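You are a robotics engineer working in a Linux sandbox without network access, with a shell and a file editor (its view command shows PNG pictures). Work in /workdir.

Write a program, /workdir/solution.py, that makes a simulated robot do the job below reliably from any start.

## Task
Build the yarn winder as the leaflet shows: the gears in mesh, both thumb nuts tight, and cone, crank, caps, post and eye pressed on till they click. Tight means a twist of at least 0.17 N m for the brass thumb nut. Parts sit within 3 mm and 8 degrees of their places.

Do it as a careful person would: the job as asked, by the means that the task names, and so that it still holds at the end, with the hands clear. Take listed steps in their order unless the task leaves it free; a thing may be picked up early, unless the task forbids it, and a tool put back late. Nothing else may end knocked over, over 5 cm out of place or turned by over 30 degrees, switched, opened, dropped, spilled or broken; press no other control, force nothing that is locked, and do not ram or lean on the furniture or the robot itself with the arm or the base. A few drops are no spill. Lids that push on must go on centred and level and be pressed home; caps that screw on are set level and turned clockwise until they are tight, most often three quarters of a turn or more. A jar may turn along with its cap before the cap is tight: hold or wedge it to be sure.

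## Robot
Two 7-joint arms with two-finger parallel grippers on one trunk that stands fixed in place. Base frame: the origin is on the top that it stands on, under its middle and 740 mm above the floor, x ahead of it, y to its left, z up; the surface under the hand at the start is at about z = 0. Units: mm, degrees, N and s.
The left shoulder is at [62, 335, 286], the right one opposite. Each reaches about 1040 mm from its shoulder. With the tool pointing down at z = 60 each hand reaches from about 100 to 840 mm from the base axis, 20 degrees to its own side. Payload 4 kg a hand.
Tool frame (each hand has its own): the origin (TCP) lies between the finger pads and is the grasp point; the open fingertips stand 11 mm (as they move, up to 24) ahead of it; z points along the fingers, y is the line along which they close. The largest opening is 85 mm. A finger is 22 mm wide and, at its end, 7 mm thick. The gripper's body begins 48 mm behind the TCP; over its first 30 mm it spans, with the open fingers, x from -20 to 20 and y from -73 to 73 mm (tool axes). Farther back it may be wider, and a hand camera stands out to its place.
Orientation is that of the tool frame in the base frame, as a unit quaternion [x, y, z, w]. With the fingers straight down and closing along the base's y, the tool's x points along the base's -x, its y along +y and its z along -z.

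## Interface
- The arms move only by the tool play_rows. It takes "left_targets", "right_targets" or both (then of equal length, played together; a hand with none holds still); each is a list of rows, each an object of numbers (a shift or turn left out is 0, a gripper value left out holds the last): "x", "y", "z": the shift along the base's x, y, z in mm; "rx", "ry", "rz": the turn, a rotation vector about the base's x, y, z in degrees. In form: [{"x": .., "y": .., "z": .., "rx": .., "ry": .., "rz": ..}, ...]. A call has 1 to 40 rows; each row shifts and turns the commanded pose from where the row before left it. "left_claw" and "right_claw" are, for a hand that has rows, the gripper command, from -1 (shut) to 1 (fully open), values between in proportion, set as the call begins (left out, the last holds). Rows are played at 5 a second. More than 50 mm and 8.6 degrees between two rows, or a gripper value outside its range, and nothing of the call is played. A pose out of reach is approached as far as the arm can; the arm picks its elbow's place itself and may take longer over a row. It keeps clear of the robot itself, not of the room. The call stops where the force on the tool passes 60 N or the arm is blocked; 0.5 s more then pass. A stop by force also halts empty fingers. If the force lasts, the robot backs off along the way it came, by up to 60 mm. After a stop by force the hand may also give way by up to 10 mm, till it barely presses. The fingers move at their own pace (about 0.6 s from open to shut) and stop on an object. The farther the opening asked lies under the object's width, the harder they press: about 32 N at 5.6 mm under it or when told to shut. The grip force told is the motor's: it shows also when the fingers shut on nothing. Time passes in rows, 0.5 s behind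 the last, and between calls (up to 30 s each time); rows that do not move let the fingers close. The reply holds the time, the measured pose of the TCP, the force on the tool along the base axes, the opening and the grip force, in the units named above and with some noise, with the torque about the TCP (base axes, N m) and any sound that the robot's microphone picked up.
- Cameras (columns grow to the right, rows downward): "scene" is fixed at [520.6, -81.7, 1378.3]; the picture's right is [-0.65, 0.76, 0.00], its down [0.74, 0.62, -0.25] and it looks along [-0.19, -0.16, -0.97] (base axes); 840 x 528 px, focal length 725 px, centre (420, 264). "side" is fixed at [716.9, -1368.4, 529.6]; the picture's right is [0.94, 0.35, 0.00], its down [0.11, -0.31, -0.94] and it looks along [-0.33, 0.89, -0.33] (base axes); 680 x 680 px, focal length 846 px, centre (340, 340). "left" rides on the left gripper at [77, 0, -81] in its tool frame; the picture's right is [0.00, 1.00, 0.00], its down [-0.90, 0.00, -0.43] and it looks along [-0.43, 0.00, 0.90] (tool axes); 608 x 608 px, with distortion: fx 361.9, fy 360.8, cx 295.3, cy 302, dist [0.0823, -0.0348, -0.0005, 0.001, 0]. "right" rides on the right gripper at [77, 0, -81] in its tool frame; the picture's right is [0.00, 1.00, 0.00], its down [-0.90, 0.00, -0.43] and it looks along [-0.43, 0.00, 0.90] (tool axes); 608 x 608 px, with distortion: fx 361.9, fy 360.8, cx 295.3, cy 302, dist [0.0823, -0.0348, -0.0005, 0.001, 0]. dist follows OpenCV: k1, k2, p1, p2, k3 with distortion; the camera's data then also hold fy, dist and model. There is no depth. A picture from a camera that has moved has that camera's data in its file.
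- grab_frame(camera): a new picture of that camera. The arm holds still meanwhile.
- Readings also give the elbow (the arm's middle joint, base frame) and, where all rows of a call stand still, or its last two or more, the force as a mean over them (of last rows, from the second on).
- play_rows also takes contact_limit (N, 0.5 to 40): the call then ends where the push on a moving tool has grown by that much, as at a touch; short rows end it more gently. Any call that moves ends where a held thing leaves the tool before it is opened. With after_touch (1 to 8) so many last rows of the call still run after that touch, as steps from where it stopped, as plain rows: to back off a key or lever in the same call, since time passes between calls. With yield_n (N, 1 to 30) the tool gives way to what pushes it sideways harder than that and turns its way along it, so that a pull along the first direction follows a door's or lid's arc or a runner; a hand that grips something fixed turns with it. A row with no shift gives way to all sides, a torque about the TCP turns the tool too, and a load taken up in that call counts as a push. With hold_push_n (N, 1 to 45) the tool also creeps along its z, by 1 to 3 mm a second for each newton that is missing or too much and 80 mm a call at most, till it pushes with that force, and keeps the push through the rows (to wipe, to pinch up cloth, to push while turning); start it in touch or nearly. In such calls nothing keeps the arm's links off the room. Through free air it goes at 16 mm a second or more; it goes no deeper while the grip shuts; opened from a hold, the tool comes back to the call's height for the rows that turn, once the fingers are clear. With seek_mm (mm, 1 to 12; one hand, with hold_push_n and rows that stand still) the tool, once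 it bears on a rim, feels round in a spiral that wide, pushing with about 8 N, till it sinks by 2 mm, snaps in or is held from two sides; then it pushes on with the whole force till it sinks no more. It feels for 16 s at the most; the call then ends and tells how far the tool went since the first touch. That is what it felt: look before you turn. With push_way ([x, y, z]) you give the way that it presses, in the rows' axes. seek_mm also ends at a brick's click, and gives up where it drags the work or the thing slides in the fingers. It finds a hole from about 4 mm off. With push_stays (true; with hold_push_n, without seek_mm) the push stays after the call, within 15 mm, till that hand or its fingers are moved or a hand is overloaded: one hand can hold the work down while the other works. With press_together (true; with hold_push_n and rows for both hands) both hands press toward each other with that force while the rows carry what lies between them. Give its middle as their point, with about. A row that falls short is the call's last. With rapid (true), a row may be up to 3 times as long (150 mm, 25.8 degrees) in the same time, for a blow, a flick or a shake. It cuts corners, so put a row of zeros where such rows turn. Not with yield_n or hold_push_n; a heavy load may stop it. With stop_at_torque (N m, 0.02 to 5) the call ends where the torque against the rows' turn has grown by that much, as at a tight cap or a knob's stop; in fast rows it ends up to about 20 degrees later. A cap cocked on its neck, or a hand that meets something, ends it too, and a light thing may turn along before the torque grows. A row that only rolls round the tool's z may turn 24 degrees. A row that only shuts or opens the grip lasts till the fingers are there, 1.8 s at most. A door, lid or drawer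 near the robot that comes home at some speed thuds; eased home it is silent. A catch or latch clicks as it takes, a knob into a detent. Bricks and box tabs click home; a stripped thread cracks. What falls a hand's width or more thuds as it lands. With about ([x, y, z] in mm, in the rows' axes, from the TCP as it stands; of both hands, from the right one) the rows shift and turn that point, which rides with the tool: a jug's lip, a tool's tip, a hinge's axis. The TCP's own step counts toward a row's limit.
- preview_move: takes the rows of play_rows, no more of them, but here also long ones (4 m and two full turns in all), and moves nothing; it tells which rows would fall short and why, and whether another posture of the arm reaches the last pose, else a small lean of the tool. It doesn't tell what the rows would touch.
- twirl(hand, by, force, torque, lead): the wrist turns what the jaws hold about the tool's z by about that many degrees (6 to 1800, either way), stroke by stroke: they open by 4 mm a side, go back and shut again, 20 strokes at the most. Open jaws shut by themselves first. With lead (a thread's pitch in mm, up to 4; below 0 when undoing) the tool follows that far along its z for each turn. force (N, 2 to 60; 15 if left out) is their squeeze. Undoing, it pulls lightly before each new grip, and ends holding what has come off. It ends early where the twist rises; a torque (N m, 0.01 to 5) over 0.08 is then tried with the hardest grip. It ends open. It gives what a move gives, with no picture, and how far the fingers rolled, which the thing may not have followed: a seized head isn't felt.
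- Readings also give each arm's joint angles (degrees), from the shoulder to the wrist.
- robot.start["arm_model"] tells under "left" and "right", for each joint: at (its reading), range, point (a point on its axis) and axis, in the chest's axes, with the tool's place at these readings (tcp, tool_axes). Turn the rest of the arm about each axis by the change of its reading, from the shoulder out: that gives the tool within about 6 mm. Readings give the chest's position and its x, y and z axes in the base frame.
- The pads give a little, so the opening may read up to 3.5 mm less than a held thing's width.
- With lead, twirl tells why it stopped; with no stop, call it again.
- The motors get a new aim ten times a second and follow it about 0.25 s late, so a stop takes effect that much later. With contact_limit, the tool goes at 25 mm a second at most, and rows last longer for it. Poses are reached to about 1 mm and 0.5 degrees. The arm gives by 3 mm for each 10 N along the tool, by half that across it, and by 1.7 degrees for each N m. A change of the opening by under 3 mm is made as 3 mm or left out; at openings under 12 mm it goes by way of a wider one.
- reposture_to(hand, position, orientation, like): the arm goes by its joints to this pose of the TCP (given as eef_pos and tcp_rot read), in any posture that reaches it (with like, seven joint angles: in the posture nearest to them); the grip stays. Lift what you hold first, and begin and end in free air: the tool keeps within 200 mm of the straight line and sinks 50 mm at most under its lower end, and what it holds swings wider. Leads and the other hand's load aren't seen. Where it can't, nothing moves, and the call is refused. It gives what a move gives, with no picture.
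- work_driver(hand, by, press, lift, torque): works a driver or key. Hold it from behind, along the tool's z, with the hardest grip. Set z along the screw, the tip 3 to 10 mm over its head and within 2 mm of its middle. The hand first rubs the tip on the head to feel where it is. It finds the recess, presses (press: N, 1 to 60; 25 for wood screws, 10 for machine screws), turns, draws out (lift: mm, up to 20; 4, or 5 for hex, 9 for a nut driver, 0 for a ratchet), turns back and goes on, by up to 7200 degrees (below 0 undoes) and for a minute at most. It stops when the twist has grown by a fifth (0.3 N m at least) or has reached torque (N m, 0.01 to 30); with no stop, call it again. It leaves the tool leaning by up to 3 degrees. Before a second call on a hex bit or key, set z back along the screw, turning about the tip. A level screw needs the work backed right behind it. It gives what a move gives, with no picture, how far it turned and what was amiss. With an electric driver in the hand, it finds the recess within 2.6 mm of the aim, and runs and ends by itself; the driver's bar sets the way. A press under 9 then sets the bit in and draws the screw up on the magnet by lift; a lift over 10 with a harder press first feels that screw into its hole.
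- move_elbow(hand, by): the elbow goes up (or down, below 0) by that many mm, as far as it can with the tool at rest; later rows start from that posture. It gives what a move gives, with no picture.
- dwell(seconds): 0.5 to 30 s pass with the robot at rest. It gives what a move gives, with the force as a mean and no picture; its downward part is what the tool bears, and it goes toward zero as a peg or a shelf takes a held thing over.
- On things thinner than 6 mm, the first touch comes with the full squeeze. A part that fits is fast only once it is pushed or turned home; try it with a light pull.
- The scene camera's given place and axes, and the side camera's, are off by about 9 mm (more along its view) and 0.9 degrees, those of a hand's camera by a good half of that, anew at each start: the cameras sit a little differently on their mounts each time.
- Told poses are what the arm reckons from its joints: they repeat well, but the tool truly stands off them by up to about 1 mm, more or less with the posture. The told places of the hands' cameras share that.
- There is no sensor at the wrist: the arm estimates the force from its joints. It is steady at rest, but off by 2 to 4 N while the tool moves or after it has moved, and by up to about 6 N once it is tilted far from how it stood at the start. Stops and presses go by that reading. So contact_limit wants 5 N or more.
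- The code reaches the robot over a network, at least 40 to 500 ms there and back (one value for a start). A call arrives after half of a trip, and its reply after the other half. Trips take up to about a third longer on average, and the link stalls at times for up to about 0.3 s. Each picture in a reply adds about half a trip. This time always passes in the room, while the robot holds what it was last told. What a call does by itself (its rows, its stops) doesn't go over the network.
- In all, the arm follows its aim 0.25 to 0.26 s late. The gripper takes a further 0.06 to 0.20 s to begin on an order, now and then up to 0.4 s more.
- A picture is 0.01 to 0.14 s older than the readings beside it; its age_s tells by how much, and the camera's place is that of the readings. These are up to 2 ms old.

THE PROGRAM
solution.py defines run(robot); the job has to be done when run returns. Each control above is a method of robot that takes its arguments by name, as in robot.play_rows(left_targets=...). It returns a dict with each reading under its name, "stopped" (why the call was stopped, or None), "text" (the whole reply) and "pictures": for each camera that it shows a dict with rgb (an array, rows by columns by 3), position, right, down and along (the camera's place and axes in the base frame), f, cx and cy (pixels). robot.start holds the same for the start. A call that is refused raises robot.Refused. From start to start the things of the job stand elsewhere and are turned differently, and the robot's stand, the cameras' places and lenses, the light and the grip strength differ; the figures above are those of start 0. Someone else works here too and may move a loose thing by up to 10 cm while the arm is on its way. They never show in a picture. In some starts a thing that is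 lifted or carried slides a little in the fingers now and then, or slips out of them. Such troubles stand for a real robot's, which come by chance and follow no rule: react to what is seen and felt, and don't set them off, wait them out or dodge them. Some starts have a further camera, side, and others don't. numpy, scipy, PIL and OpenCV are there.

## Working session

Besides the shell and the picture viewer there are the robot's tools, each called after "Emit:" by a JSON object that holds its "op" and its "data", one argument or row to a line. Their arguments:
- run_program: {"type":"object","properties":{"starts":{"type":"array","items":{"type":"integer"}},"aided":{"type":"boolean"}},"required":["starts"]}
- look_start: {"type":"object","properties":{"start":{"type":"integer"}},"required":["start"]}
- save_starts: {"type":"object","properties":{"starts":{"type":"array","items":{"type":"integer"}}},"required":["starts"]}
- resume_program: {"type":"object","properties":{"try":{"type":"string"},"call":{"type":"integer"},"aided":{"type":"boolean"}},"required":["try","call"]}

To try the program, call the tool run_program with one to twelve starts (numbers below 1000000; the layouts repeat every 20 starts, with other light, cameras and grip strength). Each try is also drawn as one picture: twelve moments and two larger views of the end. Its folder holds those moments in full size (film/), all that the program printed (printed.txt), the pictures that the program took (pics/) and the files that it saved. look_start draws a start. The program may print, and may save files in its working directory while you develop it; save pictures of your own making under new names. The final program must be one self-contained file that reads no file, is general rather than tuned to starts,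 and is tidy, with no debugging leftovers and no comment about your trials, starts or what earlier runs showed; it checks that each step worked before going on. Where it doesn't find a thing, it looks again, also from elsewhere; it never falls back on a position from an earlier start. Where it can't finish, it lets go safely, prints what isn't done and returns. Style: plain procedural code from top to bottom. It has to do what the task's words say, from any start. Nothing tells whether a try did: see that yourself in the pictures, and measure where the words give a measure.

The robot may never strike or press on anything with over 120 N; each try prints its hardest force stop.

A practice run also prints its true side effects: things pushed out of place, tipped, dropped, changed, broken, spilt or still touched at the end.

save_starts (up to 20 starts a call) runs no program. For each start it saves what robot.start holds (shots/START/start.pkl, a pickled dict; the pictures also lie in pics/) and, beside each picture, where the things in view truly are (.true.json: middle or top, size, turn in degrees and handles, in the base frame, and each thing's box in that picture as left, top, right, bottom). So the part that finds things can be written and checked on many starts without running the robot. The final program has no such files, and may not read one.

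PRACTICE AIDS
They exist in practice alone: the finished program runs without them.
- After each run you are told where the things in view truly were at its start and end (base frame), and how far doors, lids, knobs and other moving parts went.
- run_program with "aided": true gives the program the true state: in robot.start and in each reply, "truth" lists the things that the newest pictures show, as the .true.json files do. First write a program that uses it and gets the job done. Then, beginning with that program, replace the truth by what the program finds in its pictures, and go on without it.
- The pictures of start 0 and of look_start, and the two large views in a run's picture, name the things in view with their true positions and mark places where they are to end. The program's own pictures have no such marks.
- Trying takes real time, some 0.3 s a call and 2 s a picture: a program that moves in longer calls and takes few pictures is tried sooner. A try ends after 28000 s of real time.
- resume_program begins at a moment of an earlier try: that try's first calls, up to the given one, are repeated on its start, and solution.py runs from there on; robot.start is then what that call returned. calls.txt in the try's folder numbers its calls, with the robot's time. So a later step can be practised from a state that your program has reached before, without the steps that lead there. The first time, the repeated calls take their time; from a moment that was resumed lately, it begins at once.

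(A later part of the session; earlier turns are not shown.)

```bash
cd /workdir && ls && wc -l src/*.py dev/*.py && cat src/a_head.py src/b_shapes.py
```

```text
cal3.pkl
cal3b.pkl
dev
mk.py
mo.py
mont.py
pics
pr.sh
runs
shots
solution.py
src
st.py
start0
t1.py
t10.py
t11.py
t12.py
t13.py
t14.py
t15.py
t16.py
t2.py
t3.py
t4.py
t5.py
t6.py
t7.py
t8.py
t9.py
v
    84 src/a_head.py
   135 src/b_shapes.py
   187 src/c_vision.py
   187 src/d_arms.py
   196 src/e_motion.py
   144 src/f_find.py
    37 src/f_parts.py
   199 src/g_plan.py
    96 src/h_handle.py
    85 src/i_build.py
    27 dev/debug.py
    30 dev/exp1.py
    32 dev/exp2.py
    52 dev/exp3.py
    25 dev/exp4.py
    50 dev/kin0.py
    67 dev/shapes_dev.py
     1 dev/state.py
   110 dev/vis0.py
    48 dev/x0.py
     7 dev/xlib.py
  1799 total
"""Builds the yarn winder of the leaflet with two arms and their hand cameras.

Lengths are in mm and angles in degrees. A pose is a 4 x 4 matrix in the robot's frame.
The frame of a part has its origin in the middle of its underside and z up, as it is built in.
The frame of the winder's base has x from the post to the crank and y toward the leaflet.
"""
import itertools
from types import SimpleNamespace as Record

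import cv2
import numpy as np
from numpy.linalg import inv, norm
from scipy.spatial.distance import cdist
from scipy.spatial.transform import Rotation

HANDS = ("left", "right")
world = Record()


class Setback(Exception):
    """Something did not go as planned; the step is looked at anew."""


# ---------------------------------------------------------------- geometry

def pose(shift=(0, 0, 0), turn=(0, 0, 0)):
    T = np.eye(4)
    T[:3, :3] = cv2.Rodrigues(np.radians(np.array(turn, float)))[0]
    T[:3, 3] = shift
    return T


def spin(angle):
    return pose(turn=(0, 0, angle))


def raised(T, height):
    return pose((0, 0, height)) @ T


def backed(T, distance):
    return T @ pose((0, 0, -distance))


def apply(T, points):
    return np.asarray(points, float) @ T[:3, :3].T + T[:3, 3]


def unit(v):
    return v / np.maximum(norm(v, axis=-1, keepdims=True), 1e-9)


def wrap(angle, period=360):
    return (angle + period / 2) % period - period / 2


def heading(v):
    return np.degrees(np.arctan2(v[1], v[0]))


def lean(T):
    return np.degrees(np.arccos(np.clip(T[2, 2], -1, 1)))


def step_between(A, B):
    """The shift and the turn from pose A to pose B, along the robot's axes."""
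    turn = Rotation.from_matrix(B[:3, :3] @ A[:3, :3].T).as_rotvec(degrees=True)
    return np.r_[B[:3, 3] - A[:3, 3], turn]


def stepped(T, step):
    return pose(T[:3, 3] + step[:3], step[3:]) @ pose(-T[:3, 3]) @ T


def line(A, B, shift=20.0, turn=6.0):
    """Evenly spaced poses after A, up to B."""
    step = step_between(A, B)
    count = int(max(norm(step[:3]) / shift, norm(step[3:]) / turn)) + 1
    return [stepped(A, step * (i + 1) / count) for i in range(count)]


def pointing(point, yaw, tilt=0):
    """A tool pose with the fingers down. At a tilt below zero the camera is on the upper side."""
    return pose(point) @ spin(yaw) @ pose(turn=(0, 180 - tilt, 0))
# ---------------------------------------------------------------- shapes of the parts

def rectangle(a, b, corner=0.0):
    if not corner:
        return np.array([[a, -b], [a, b], [-a, b], [-a, -b]], float)
    half = np.array([[a, corner - b], [a, b - corner], [a - corner, b], [corner - a, b]], float)
    return np.vstack([half, -half])


def loft(*levels, x=0.0, y=0.0):
    """A convex solid from (outline, height) levels; a single level is a mark on a face."""
    return np.array([np.c_[outline, np.full(len(outline), z)] for outline, z in levels]) + (x, y, 0)


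def lathe(*levels, x=0.0, sides=24):
    angle = np.arange(sides) * 2 * np.pi / sides
    circle = np.c_[np.cos(angle), np.sin(angle)] * (1 + 2.5 / sides ** 2)
    return loft(*[(circle * radius, z) for radius, z in levels], x=x)


def rod(radius, low, high, chamfer=0.0, x=0.0):
    if not chamfer:
        return lathe((radius, low), (radius, high), x=x, sides=32)
    return lathe((radius, low), (radius, high - 1.5 * chamfer), (radius - chamfer, high), x=x)


def prism(outline, low, high):
    return loft((outline, low), (outline, high))


def peg(half, low, high, chamfer, x=0.0, y=0.0):
    side, top = rectangle(half, half), rectangle(half - chamfer, half - chamfer)
    return loft((side, low), (side, high - 2 * chamfer), (top, high), x=x, y=y)


def toothed(count, root, tip, low, high, phase=0):
    middle = root + 0.55 * (tip - root)
    tooth = np.array([[root - 1, -1.6], [middle, -1.4], [tip, -0.6], [tip, 0.6], [middle, 1.4], [root - 1, 1.6]])
    teeth = [apply(spin(phase + 360 * i / count), prism(tooth, low, high)) for i in range(count)]
    return [rod(root, low, high)] + teeth


def hole(radius, z, x=0.0):
    return lathe((radius, z), x=x)


def underside(mark):
    return mark[:, ::-1]


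def skin(solid, spacing):
    """Points all over the sides of a solid."""
    rings = np.vstack([np.linspace(a, b, int(norm(b - a, axis=1).max() / spacing) + 2) for a, b in zip(solid, solid[1:])])
    after = np.roll(rings, -1, axis=1)
    return np.linspace(rings, after, int(norm(after - rings, axis=2).max() / spacing) + 2).reshape(-1, 3)


def make_shape(solids, marks=()):
    """Points along all edges with the faces beside them, and the planes that bound each solid."""
    edges, planes = [], []
    for index, piece in enumerate([*solids, *marks]):
        after = np.roll(piece, -1, axis=1)
        centre = piece[-1].mean(axis=0)
        top = np.broadcast_to(unit(np.cross(piece[-1] - centre, after[-1] - centre).sum(axis=0)), piece[:1].shape)
        if len(piece) == 1:
            edges += [(a, b, top[0, 0], top[0, 0], True, -1) for a, b in zip(piece[0], after[0])]
            continue
        side = unit(np.cross(after[:-1] - piece[:-1], piece[1:] - piece[:-1]))
        faces = np.concatenate([-top, side, top])
        for group in ((piece, after, faces[:-1], faces[1:]), (piece[:-1], piece[1:], np.roll(side, 1, axis=1), side)):
            edges += [(a, b, m, n, m @ n < 0.82, index) for a, b, m, n in zip(*[g.reshape(-1, 3) for g in group])]
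        normals = np.vstack([side.reshape(-1, 3), -top[0, 0], top[0, 0]])
        anchors = np.vstack([piece[:-1].reshape(-1, 3), piece[0, 0], piece[-1, 0]])
        planes.append(np.c_[normals, -np.sum(normals * anchors, axis=1)])
    a, b, face1, face2, sharp, owner = map(np.array, zip(*edges))
    counts = np.maximum(np.round(norm(b - a, axis=1) / 1.5), 1).astype(int)
    edge = np.repeat(np.arange(len(a)), counts)
    points = a[edge] + (b - a)[edge] * np.concatenate([(np.arange(n) + 0.5) / n for n in counts])[:, None]
    corners = np.vstack([solid.reshape(-1, 3) for solid in solids])
    middle = (corners.min(axis=0) + corners.max(axis=0)) / 2
    radius = norm(corners - middle, axis=1).max()
    spacing = np.clip(radius / 12, 4, 10)
    cloud = np.vstack([corners, points] + [skin(solid, spacing) for solid in solids])
    cloud = cloud[np.unique(np.round(cloud / spacing), axis=0, return_index=True)[1]]
    volumes = [np.ptp(solid, axis=(0, 1)).prod() for solid in solids]
    return Record(solids=solids, corners=corners, points=points, along=unit(b - a)[edge], face1=face1[edge],
                  face2=face2[edge], sharp=sharp[edge], owner=owner[edge], planes=np.vstack(planes),
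                  first_plane=np.cumsum([0] + [len(p) for p in planes[:-1]]), cloud=cloud, middle=middle, radius=radius,
                  centroid=np.average([solid.mean(axis=(0, 1)) for solid in solids], axis=0, weights=volumes))


AXLES = (-31, 8, 50)
STUDS = (-62, 92)
POST_PEG = (-94, 22)
CRANK_PIN = 34
CRANK_OUTLINE = np.array([[42.9, -3.8], [42.9, 3.8], [39, 8.2], [-5.4, 14], [-12.9, 8.1], [-12.9, -8.1],
                          [-5.4, -14], [39, -8.2]])
EYE_RING = pose((0, 0, 22.8), (0, 90, 0))
SHEET = pose((0, 2.1, 3.7), (-29.5, 0, 0))
PANELS = [apply(SHEET @ pose((80.9 * (column - 2), 0, 51.7 + 87.9 * row), (90, 0, 0)), loft((rectangle(40.45, 43.95), 0)))
          for column in range(5) for row in range(3) if (column + row) % 2 == 0]
SHAPES = {
    "base": make_shape([prism(rectangle(110, 40, 9), 2.4, 14), peg(4.9, 14, 28.5, 0.7, *POST_PEG)]
                       + [rod(3.9, 14, 44, 0.7, x) for x in AXLES] + [rod(2.85, 14, 66, 0.5, x) for x in STUDS]),
    "bush": make_shape([rod(9.8, 0, 2.4), rod(6.3, 2.4, 26.8)], [hole(4.1, 26.8), underside(hole(4.3, 0))]),
    "pinion": make_shape(toothed(10, 11.8, 17.4, 0, 9.7, 18) + [rod(10, 9.7, 54.2), peg(5.85, 54.2, 65, 1.25)],
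                         [underside(hole(6.8, 0))]),
    "double gear": make_shape(toothed(16, 20.75, 26.35, 0, 9.8) + toothed(10, 11.7, 17.4, 9.8, 20.9, 18)
                              + [rod(9.9, 20.9, 37, 1.3)], [underside(hole(6.8, 0))]),
    "drive gear": make_shape(toothed(18, 23.8, 29.3, 11.4, 21) + [rod(10, 0, 54.2), peg(5.85, 54.2, 65, 1.25)],
                             [underside(hole(6.8, 0))]),
    "spacer": make_shape([rod(7.9, 0, 32)], [hole(3.3, 32), underside(hole(3.3, 0))]),
    "bridge": make_shape([prism(rectangle(90, 16, 6), 0, 8)],
                         [hole(3.65, 8, x - 15) for x in STUDS] + [hole(10.6, 8, x - 15) for x in AXLES]),
    "nut": make_shape([rod(7, 0, 4), rod(12.5, 4, 14)], [hole(2.95, 14), underside(hole(2.95, 0))]),
    "platter": make_shape([rod(27.9, 0, 10.6), rod(11.9, 10.6, 26.8, 1.35)]),
    "cone": make_shape([lathe((21, 0), (14, 69.7), sides=32), rod(4.9, 69.7, 77.7, 1)], [underside(hole(12.2, 0))]),
    "green cap": make_shape([lathe((13.4, 0), (13.4, 12.1), (7, 14), sides=32)], [underside(hole(5.2, 0))]),
    "crank": make_shape([prism(CRANK_OUTLINE, 0, 13), rod(3.86, 13, 44.9, 1, CRANK_PIN)],
                        [loft((rectangle(6.35, 6.35), 13)), underside(loft((rectangle(6.35, 6.35), 0)))]),
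    "grip": make_shape([rod(9.9, 0, 24)], [hole(4.25, 24), underside(hole(4.25, 0))]),
    "end cap": make_shape([lathe((8, 0), (8, 9.6), (5, 12.7))], [underside(hole(4.1, 0))]),
    "post": make_shape([prism(rectangle(10, 10, 2.6), 0, 19.6), prism(rectangle(6.9, 6.9, 2.1), 19.6, 91.7),
                        peg(3.7, 91.7, 101, 0.8)], [underside(loft((rectangle(5.2, 5.2), 0)))]),
    "eye": make_shape([prism(rectangle(7, 7), 0, 14.6), apply(EYE_RING, lathe((8.5, -2.3), (8.5, 2.3)))],
                      [apply(EYE_RING, hole(4, 2.3)), apply(EYE_RING, underside(hole(4, -2.3))),
                       underside(loft((rectangle(4, 4), 0)))]),
    "leaflet": make_shape([apply(SHEET, prism(rectangle(211.5, 1.5) + (0, 1.5), 0, 300)),
                           prism(rectangle(211.5, 94) + (0, 101), 0, 2),
                           loft((rectangle(125, 60) + (0, 90), 2), (rectangle(125, 2) + (0, 108), 175))], PANELS),
    "rest": make_shape([prism(rectangle(4, 25) + (x, 0), 0, 12) for x in (-45, 45)] + [prism(rectangle(45, 3), 0, 4)]),
    "pole": make_shape([rod(50, 0, 45), rod(36, 45, 88), prism(rectangle(100, 28) - (20, 0), 88, 110),
                        rod(18, 110, 900) - np.array([0, 240])[:, None, None] * (1, 0, 0)]),
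    "foot": make_shape([rod(53, 0, 200), lathe((53, 200), (72, 240), (72, 345))]),
}
```

```bash
cd /workdir && cat src/c_vision.py src/d_arms.py
```

```text
# ---------------------------------------------------------------- measuring in pictures

def make_view(name, picture):
    axes = np.stack([picture["right"], picture["down"], picture["along"]], axis=1)
    told = pose(picture["position"], Rotation.from_matrix(axes).as_rotvec(degrees=True))
    smooth = cv2.GaussianBlur(picture["rgb"].astype(np.float32) / 255, (0, 0), 0.6)
    lens = np.array([[picture["f"], 0, picture["cx"]], [0, picture.get("fy", picture["f"]), picture["cy"]], [0, 0, 1]])
    view = Record(name=name, told=told, lens=lens, dist=np.array(picture.get("dist", np.zeros(5)), float),
                  rgb=picture["rgb"], lab=cv2.cvtColor(smooth, cv2.COLOR_RGB2Lab), size=np.array(smooth.shape[1::-1]),
                  clear=np.ones(smooth.shape[:2], np.uint8))
    if name in HANDS:
        view.tool, view.opening = tool(name), opening(name)
        mask_fingers(view)
    return view


def photograph(name):
    reply = world.robot.grab_frame(camera=name)
    view = make_view(name, reply["pictures"][name])
    note_shot(view, reply)  #D
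    return view


def camera(view, mount=None):
    """The camera's pose, corrected for the way it sits on its mount."""
    mount = world.mounts.get(view.name, np.zeros(6)) if mount is None else mount
    return view.told @ pose(mount[:3], mount[3:])


def project(view, points, mount=None):
    local = apply(inv(camera(view, mount)), points)
    x, y = np.moveaxis(np.clip(local[..., :2] / np.maximum(local[..., 2:], 1), -1.3, 1.3), -1, 0)
    k1, k2, p1, p2, k3 = view.dist
    r = x * x + y * y
    gain = 1 + r * (k1 + r * (k2 + r * k3))
    bent = np.stack([x * gain + 2 * p1 * x * y + p2 * (r + 2 * x * x),
                     y * gain + 2 * p2 * x * y + p1 * (r + 2 * y * y)], axis=-1)
    return bent * np.diag(view.lens)[:2] + view.lens[:2, 2]


def on_level(view, pixels, height):
    """Where the rays through these pixels meet a level plane."""
    C = camera(view)
    flat = cv2.undistortPoints(np.array(pixels, float).reshape(-1, 1, 2), view.lens, view.dist)[:, 0]
    rays = np.c_[flat, np.ones(len(flat))] @ C[:3, :3].T
    return C[:3, 3] + rays * (height - C[2, 3]) / np.minimum(rays[:, 2:], -0.02)


def paint(view, image, solids, value):
    for solid in solids:
        hull = cv2.convexHull(np.round(project(view, solid.reshape(-1, 3)) * 8).astype(np.int32))
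        cv2.fillConvexPoly(image, hull, value, shift=3)
    return image


def mask_fingers(view):
    signs = np.array(list(itertools.product((-1, 1), repeat=3)))
    solids = [apply(view.tool, box[:3] + signs * box[3:6]) for box in finger_boxes(view.opening)]
    view.clear = cv2.erode(paint(view, np.ones_like(view.clear), solids, 0), np.ones((5, 5)))


def sample(image, pixels):
    pixels = np.float32(pixels)
    values = cv2.remap(image, pixels.reshape(len(pixels), -1, 2), None, cv2.INTER_LINEAR, borderMode=cv2.BORDER_REPLICATE)
    return values.reshape(pixels.shape[:-1] + image.shape[2:])


def in_sight(view, pixels, border=6):
    inside = np.all((pixels > border) & (pixels < view.size - border), axis=-1)
    index = np.clip(np.round(pixels).astype(int), 0, view.size - 1)
    return inside & (view.clear[index[..., 1], index[..., 0]] > 0)


def hidden(shape, eye, points, owner=None):
    """Which points lie behind a solid of the shape, seen from the eye (all in the shape's frame)."""
    rays = unit(points - eye)
    offset = shape.middle - eye
    near = np.flatnonzero(norm(np.cross(rays, offset), axis=1) < shape.radius)
    result = np.zeros(len(points), bool)
    if len(near):
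        at_point = points[near] @ shape.planes[:, :3].T + shape.planes[:, 3] + 0.15
        change = shape.planes[:, :3] @ eye + shape.planes[:, 3] + 0.15 - at_point
        crossing = -at_point / np.where(np.abs(change) < 1e-9, 1e-9, change)
        enters = np.maximum.reduceat(np.where(change < 0, crossing, 0), shape.first_plane, axis=1)
        leaves = np.minimum.reduceat(np.where(change < 0, 1, crossing), shape.first_plane, axis=1)
        hit = np.maximum(enters, 0) < np.minimum(leaves, 1)
        if owner is not None:
            hit &= owner[near, None] != np.arange(hit.shape[1])
        result[near] = hit.any(axis=1)
    return result


def visible_edges(view, things, others):
    """The points on the things' edges that the view should show, with their pixels and normals."""
    eye = camera(view)[:3, 3]
    points, along = [], []
    for thing in things:
        shape, local_eye = SHAPES[thing.kind], apply(inv(thing.T), eye)
        sight = local_eye - shape.points
        front1, front2 = np.sum(shape.face1 * sight, axis=1) > 0, np.sum(shape.face2 * sight, axis=1) > 0
        index = np.flatnonzero((front1 != front2) | (front1 & shape.sharp))
        index = index[in_sight(view, project(view, apply(thing.T, shape.points[index])))]
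        index = index[~hidden(shape, local_eye, shape.points[index], shape.owner[index])]
        for other in [*things, *others]:
            if other is not thing and len(index):
                back = inv(other.T)
                index = index[~hidden(SHAPES[other.kind], apply(back, eye), apply(back @ thing.T, shape.points[index]))]
        points.append(apply(thing.T, shape.points[index]))
        along.append(shape.along[index] @ thing.T[:3, :3].T)
    points = np.vstack(points)
    pixels = project(view, points)
    tangent = unit(project(view, points + 0.5 * np.vstack(along)) - pixels)
    return points, pixels, tangent[:, ::-1] * (1, -1)


def nearest_edges(image, pixels, normals, reach):
    """For each pixel: how far along its normal an edge lies in the image, and how clear that edge is."""
    steps = np.arange(-reach - 1, reach + 1.1, 0.5)
    across = pixels[:, None] + steps[:, None] * normals[:, None]
    profile = sum(sample(image, across + k * normals[:, None, ::-1] * (1, -1)) for k in (-1, 0, 1)) / 3
    slope = norm(profile[:, 2:] - profile[:, :-2], axis=2)
    inner = slope[:, 1:-1]
    peak = (inner >= slope[:, 2:]) & (inner >= slope[:, :-2])
    best = np.argmax(peak * inner / (inner + 6) * np.exp(-(steps[2:-2] / reach) ** 2), axis=1)
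    rows = np.arange(len(best))
    before, top, after = (slope[rows, best + i] for i in range(3))
    offset = steps[best + 2] + 0.25 * (before - after) / np.minimum(before - 2 * top + after, -1e-6)
    return np.clip(offset, -reach - 1, reach + 1), peak[rows, best] * top ** 2 / (top ** 2 + 9)


def fit_edges(things, views, spread, reaches=(5, 3, 2, 1.5), frame=None, others=(), calibrate=False, layer="lab"):
    """Finds the motion that lays the things' edges on those of the pictures, and a score from 0 to 1.

    spread: how far they may be off, in shifts and turns along the axes of frame (level axes if left out).
    With calibrate, the mount of the views' camera is corrected as well.
    """
    frame = pose(things[0].T[:3, 3]) if frame is None else frame
    name = views[0].name
    first_mount = world.mounts.get(name, np.zeros(6))
    spread = np.r_[spread, np.array([5, 5, 5, 0.6, 0.6, 0.6]) * calibrate]
    free = np.flatnonzero(spread)
    x = np.zeros(12)
    score = 0.0

    def motion(x):
        return frame @ pose(x[:3], x[3:6]) @ inv(frame)

    def misses(x):
        mount = first_mount + x[6:] if calibrate else None
        return np.concatenate([np.sum((project(view, apply(motion(x), points), mount) - found) * normals, axis=1)
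                               for view, points, found, normals, _ in seen])

    for reach in reaches:
        seen = []
        moved = [Record(kind=thing.kind, T=motion(x) @ thing.T) for thing in things]
        for view in views:
            points, pixels, normals = visible_edges(view, moved, others)
            if len(points) >= 8:
                offset, weight = nearest_edges(getattr(view, layer), pixels, normals, reach)
                seen.append((view, apply(inv(motion(x)), points), pixels + normals * offset[:, None], normals, weight))
        if not seen:
            return np.eye(4), 0.0
        clarity = np.concatenate([entry[4] for entry in seen])
        miss = misses(x)
        slopes = np.stack([(misses(x + 0.01 * np.eye(12)[i]) - miss) / 0.01 for i in free], axis=1)
        prior = 1 / spread[free] ** 2
        change = np.zeros(len(free))
        for width in (1, 0.6, 0.4, 0.3):
            weight = clarity / (1 + ((miss + slopes @ change) / (width * reach)) ** 2) ** 2
            change = -np.linalg.solve(slopes.T @ (slopes * weight[:, None]) + np.diag(prior),
                                      slopes.T @ (weight * miss) + prior * x[free])
        x[free] += change
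        score = np.mean(clarity * np.exp(-(miss + slopes @ change) ** 2))
        if calibrate:
            world.mounts[name] = first_mount + x[6:]
    return motion(x), score


def all_but(*things):
    return [thing for thing in world.things if all(thing is not skipped for skipped in things)]


def fit_thing(thing, views, spread, start=None, **options):
    """The pose of one thing in the pictures, and its score."""
    start = thing.T if start is None else start
    motion, score = fit_edges([Record(kind=thing.kind, T=start)], views, spread, others=all_but(thing), **options)
    return motion @ start, score
# ---------------------------------------------------------------- the arms and their room

def tool(hand):
    turn = Rotation.from_quat(world.now[hand + "_tcp_rot"]).as_rotvec(degrees=True)
    return pose(world.now[hand + "_eef_pos"], turn)


def joints(hand):
    return np.array(world.now[hand + "_joint angles"], float)


def opening(hand):
    return world.now[hand + "_gripper_width"]


def other_hand(hand):
    return HANDS[1 - HANDS.index(hand)]


def read_arm(start, hand):
    model, chest = start["arm_model"][hand], np.array(start["chest position"])
    arm = Record(at=np.array(model["at"]), limits=np.array(model["range"]), points=np.array(model["point"]) + chest,
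                 axes=unit(np.array(model["axis"])), tcp=np.array(model["tcp"]) + chest,
                 tool_axes=np.array(model["tool_axes"]).T)
    points, axes, tools = forward(arm, np.zeros((1, 7)))
    arm.signs = np.sign(np.where(np.arange(7) % 2, axes[0, :, 1], axes[0, :, 2]))
    arm.stretched = tools[0, :3, :3]
    arm.lengths = np.diff(points[0, [1, 3, 5, 7], 2])
    arm.shoulder = np.r_[points[0, 0, :2], points[0, 1, 2]]
    return arm


def forward(arm, Q):
    """For rows of joint angles: the joints' points and the TCP, the joints' axes, and the tool poses."""
    R, shift = np.tile(np.eye(3), (len(Q), 1, 1)), np.zeros((len(Q), 3))
    angles = np.radians(Q - arm.at)[:, :, None, None]
    points, axes = [], []
    for i in range(7):
        points.append(R @ arm.points[i] + shift)
        axes.append(R @ arm.axes[i])
        K = np.cross(np.eye(3), arm.axes[i])
        R = R @ (np.eye(3) + np.sin(angles[:, i]) * K + (1 - np.cos(angles[:, i])) * (K @ K))
        shift = points[-1] - R @ arm.points[i]
    points.append(R @ arm.tcp + shift)
    tools = np.tile(np.eye(4), (len(Q), 1, 1))
    tools[:, :3, :3], tools[:, :3, 3] = R @ arm.tool_axes, points[-1]
    return np.stack(points, axis=1), np.stack(axes, axis=1), tools


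def converge(arm, Q, T):
    """Corrects joint angles till they give pose T; also tells which of them do."""
    for _ in range(5):
        points, axes, tools = forward(arm, Q)
        turn = Rotation.from_matrix(T[:3, :3] @ tools[:, :3, :3].transpose(0, 2, 1)).as_rotvec()
        miss = np.c_[T[:3, 3] - points[:, 7], 300 * turn]
        J = np.concatenate([np.cross(axes, points[:, 7:] - points[:, :7]), 300 * axes], axis=2)
        Q = Q + np.degrees(J @ np.linalg.solve(J.transpose(0, 2, 1) @ J + 100 * np.eye(6), miss[..., None]))[..., 0]
    return wrap(Q), norm(miss, axis=1) < 2


def ball_joint(R, flipped):
    angles = np.degrees(np.c_[np.arctan2(R[:, 1, 2], R[:, 0, 2]), np.arccos(np.clip(R[:, 2, 2], -1, 1)),
                              np.arctan2(R[:, 2, 1], -R[:, 2, 0])])
    return angles * (1, -1, 1) + (180, 0, 180) if flipped else angles


def joint_room(arm, Q):
    return np.minimum(Q - arm.limits[:, 0], arm.limits[:, 1] - Q)


def strain(arm, Q):
    """How awkward postures are: near a joint's limit, stretched out, or twisted."""
    room = joint_room(arm, Q)
    twists = np.maximum(40 - room[:, ::2], 0).sum(axis=1) + 0.15 * np.abs(Q[:, [2, 4]]).sum(axis=1)
    return twists + 2 * np.maximum(15 - room[:, 1::2], 0).sum(axis=1) + np.maximum(35 - Q[:, 3], 0)


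def postures(hand, T):
    """The postures with the elbow up that give tool pose T, the easiest first."""
    arm = world.arms[hand]
    upper, lower, wrist = arm.lengths
    span = T[:3, 3] - T[:3, 2] * wrist - arm.shoulder
    length = norm(span)
    if not 230 < length < upper + lower - 8:
        return np.zeros((0, 7))
    ahead = span / length
    up = unit(np.array([0, 0, 1]) - ahead * ahead[2])
    along = (upper ** 2 - lower ** 2 + length ** 2) / (2 * length)
    swing = np.radians([1, -20, 20, -40, 40])[:, None]
    elbow = along * ahead + np.sqrt(upper ** 2 - along ** 2) * (np.cos(swing) * up + np.sin(swing) * np.cross(ahead, up))
    hinge = unit(np.cross(elbow, span - elbow))
    first, second = (np.stack([np.cross(hinge, z), hinge, z], axis=2) for z in (unit(elbow), unit(span - elbow)))
    bend = np.degrees(np.arccos(np.sum(first[:, :, 2] * second[:, :, 2], axis=1)))
    last = second.transpose(0, 2, 1) @ T[:3, :3] @ arm.stretched.T
    Q = np.vstack([np.c_[ball_joint(first, i), bend, ball_joint(last, j)] for i in (0, 1) for j in (0, 1)])
    Q, exact = converge(arm, Q * arm.signs, T)
    Q = Q[exact & (joint_room(arm, Q).min(axis=1) > 3)]
    return Q[np.argsort(strain(arm, Q))]


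def fingertip(width):
    """How far the fingertips stand ahead of the TCP at an opening."""
    return np.sqrt(57.5 ** 2 - (max(width, 11) / 2 - 5.5) ** 2) - 33


def box(x, y, z, rounding=0.0):
    """A box between bounds, with its edges along z rounded: middle, half sizes and rounding."""
    bounds = np.array([x, y, z], float)
    return np.r_[bounds.mean(axis=1), np.abs(bounds[:, 1] - bounds[:, 0]) / 2, rounding]


def finger_boxes(width):
    tip = fingertip(width)
    layers = ((11, 7.5, tip - 9, tip), (11, 13, tip - 38, tip - 7), (14, 22, tip - 38, tip - 23), (14, 33, -58, tip - 34))
    return [box((-x, x), (side * width / 2, side * (width / 2 + thick)), (low, high))
            for side in (-1, 1) for x, thick, low, high in layers]


def hand_boxes(width):
    links = 62 + width * 11 / 85
    return np.array(finger_boxes(width) + [
        box((-20, 20), (-links, links), (-90, -48)), box((-38, 38), (-45, 45), (-100, -70), 36),
        box((-40, 40), (-40, 40), (-240, -95), 40), box((-52, 52), (-52, 52), (-360, -230), 52),
        box((-56, -30), (-19, 19), (-128, -79)), box((63, 100), (-19, 19), (-122, -78)),
        box((35, 70), (-10, 10), (-130, -100)), box((0, 82), (-46, 46), (-175, -128), 20)])


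def part_boxes(kind):
    corners = SHAPES[kind].corners
    low, high = corners.min(axis=0), corners.max(axis=0)
    round_part = norm(corners[:, :2], axis=1).max() < 1.1 * high[0]
    return np.array([box(*zip(low, high), high[0] * round_part)])


def lowest(boxes, T, normal):
    """The least extent of boxes at pose T along a direction."""
    n = normal @ T[:3, :3]
    half = boxes[:, 3:6] - boxes[:, 6:] * (1, 1, 0)
    return np.min(boxes[:, :3] @ n - half @ np.abs(n) - boxes[:, 6] * norm(n[:2])) + normal @ T[:3, 3]


def clearance(boxes, T, cloud):
    """The distance, up to 30, from boxes at pose T to a cloud of points and to the wall."""
    local = (cloud - T[:3, 3]) @ T[:3, :3]
    low, high = (boxes[:, :3] - boxes[:, 3:6]).min(axis=0), (boxes[:, :3] + boxes[:, 3:6]).max(axis=0)
    local = local[np.all((local > low - 30) & (local < high + 30), axis=1)]
    outside = np.maximum(np.abs(local[:, None] - boxes[:, :3]) - boxes[:, 3:6] + boxes[:, 6:] * (1, 1, 0), 0)
    distance = np.hypot(np.maximum(np.hypot(outside[..., 0], outside[..., 1]) - boxes[:, 6], 0), outside[..., 2])
    return min(distance.min(initial=30), lowest(boxes, T, world.wall[:3]) + world.wall[3])


def above_table(boxes, T):
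    return lowest(boxes, T, np.array([0, 0, 1.0]))


def obstacles(*ignored):
    return np.vstack([apply(thing.T, SHAPES[thing.kind].cloud) for thing in all_but(*ignored) if not thing.hand])


def add_thing(kind, T):
    world.things.append(Record(kind=kind, T=T, hand=None))
    return world.things[-1]


def note_room():
    """Keeps what stands tall, for the arms' links to stay off."""
    cloud = obstacles()
    world.tall, world.postures = cloud[cloud[:, 2] > 180][::4], {}


def links(hand, q):
    """Points along the arm from the shoulder to the fingers."""
    points = forward(world.arms[hand], q[None])[0][0, [1, 3, 5, 7]]
    return np.vstack([np.linspace(a, b, 6) for a, b in zip(points, points[1:])])


def links_are_free(hand, q):
    points = links(hand, q)[3:13]
    return np.min(points @ world.wall[:3]) + world.wall[3] > 55 and cdist(points, world.tall).min() > 58


def easiest_posture(hand, T):
    """The easiest posture for pose T that keeps the links off the room, or None."""
    key = (hand, (T * (50, 50, 50, 0.5)).round().astype(int).tobytes())
    if key not in world.postures:
        world.postures[key] = next((q for q in postures(hand, T)[:4] if links_are_free(hand, q)), None)
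    return world.postures[key]
```

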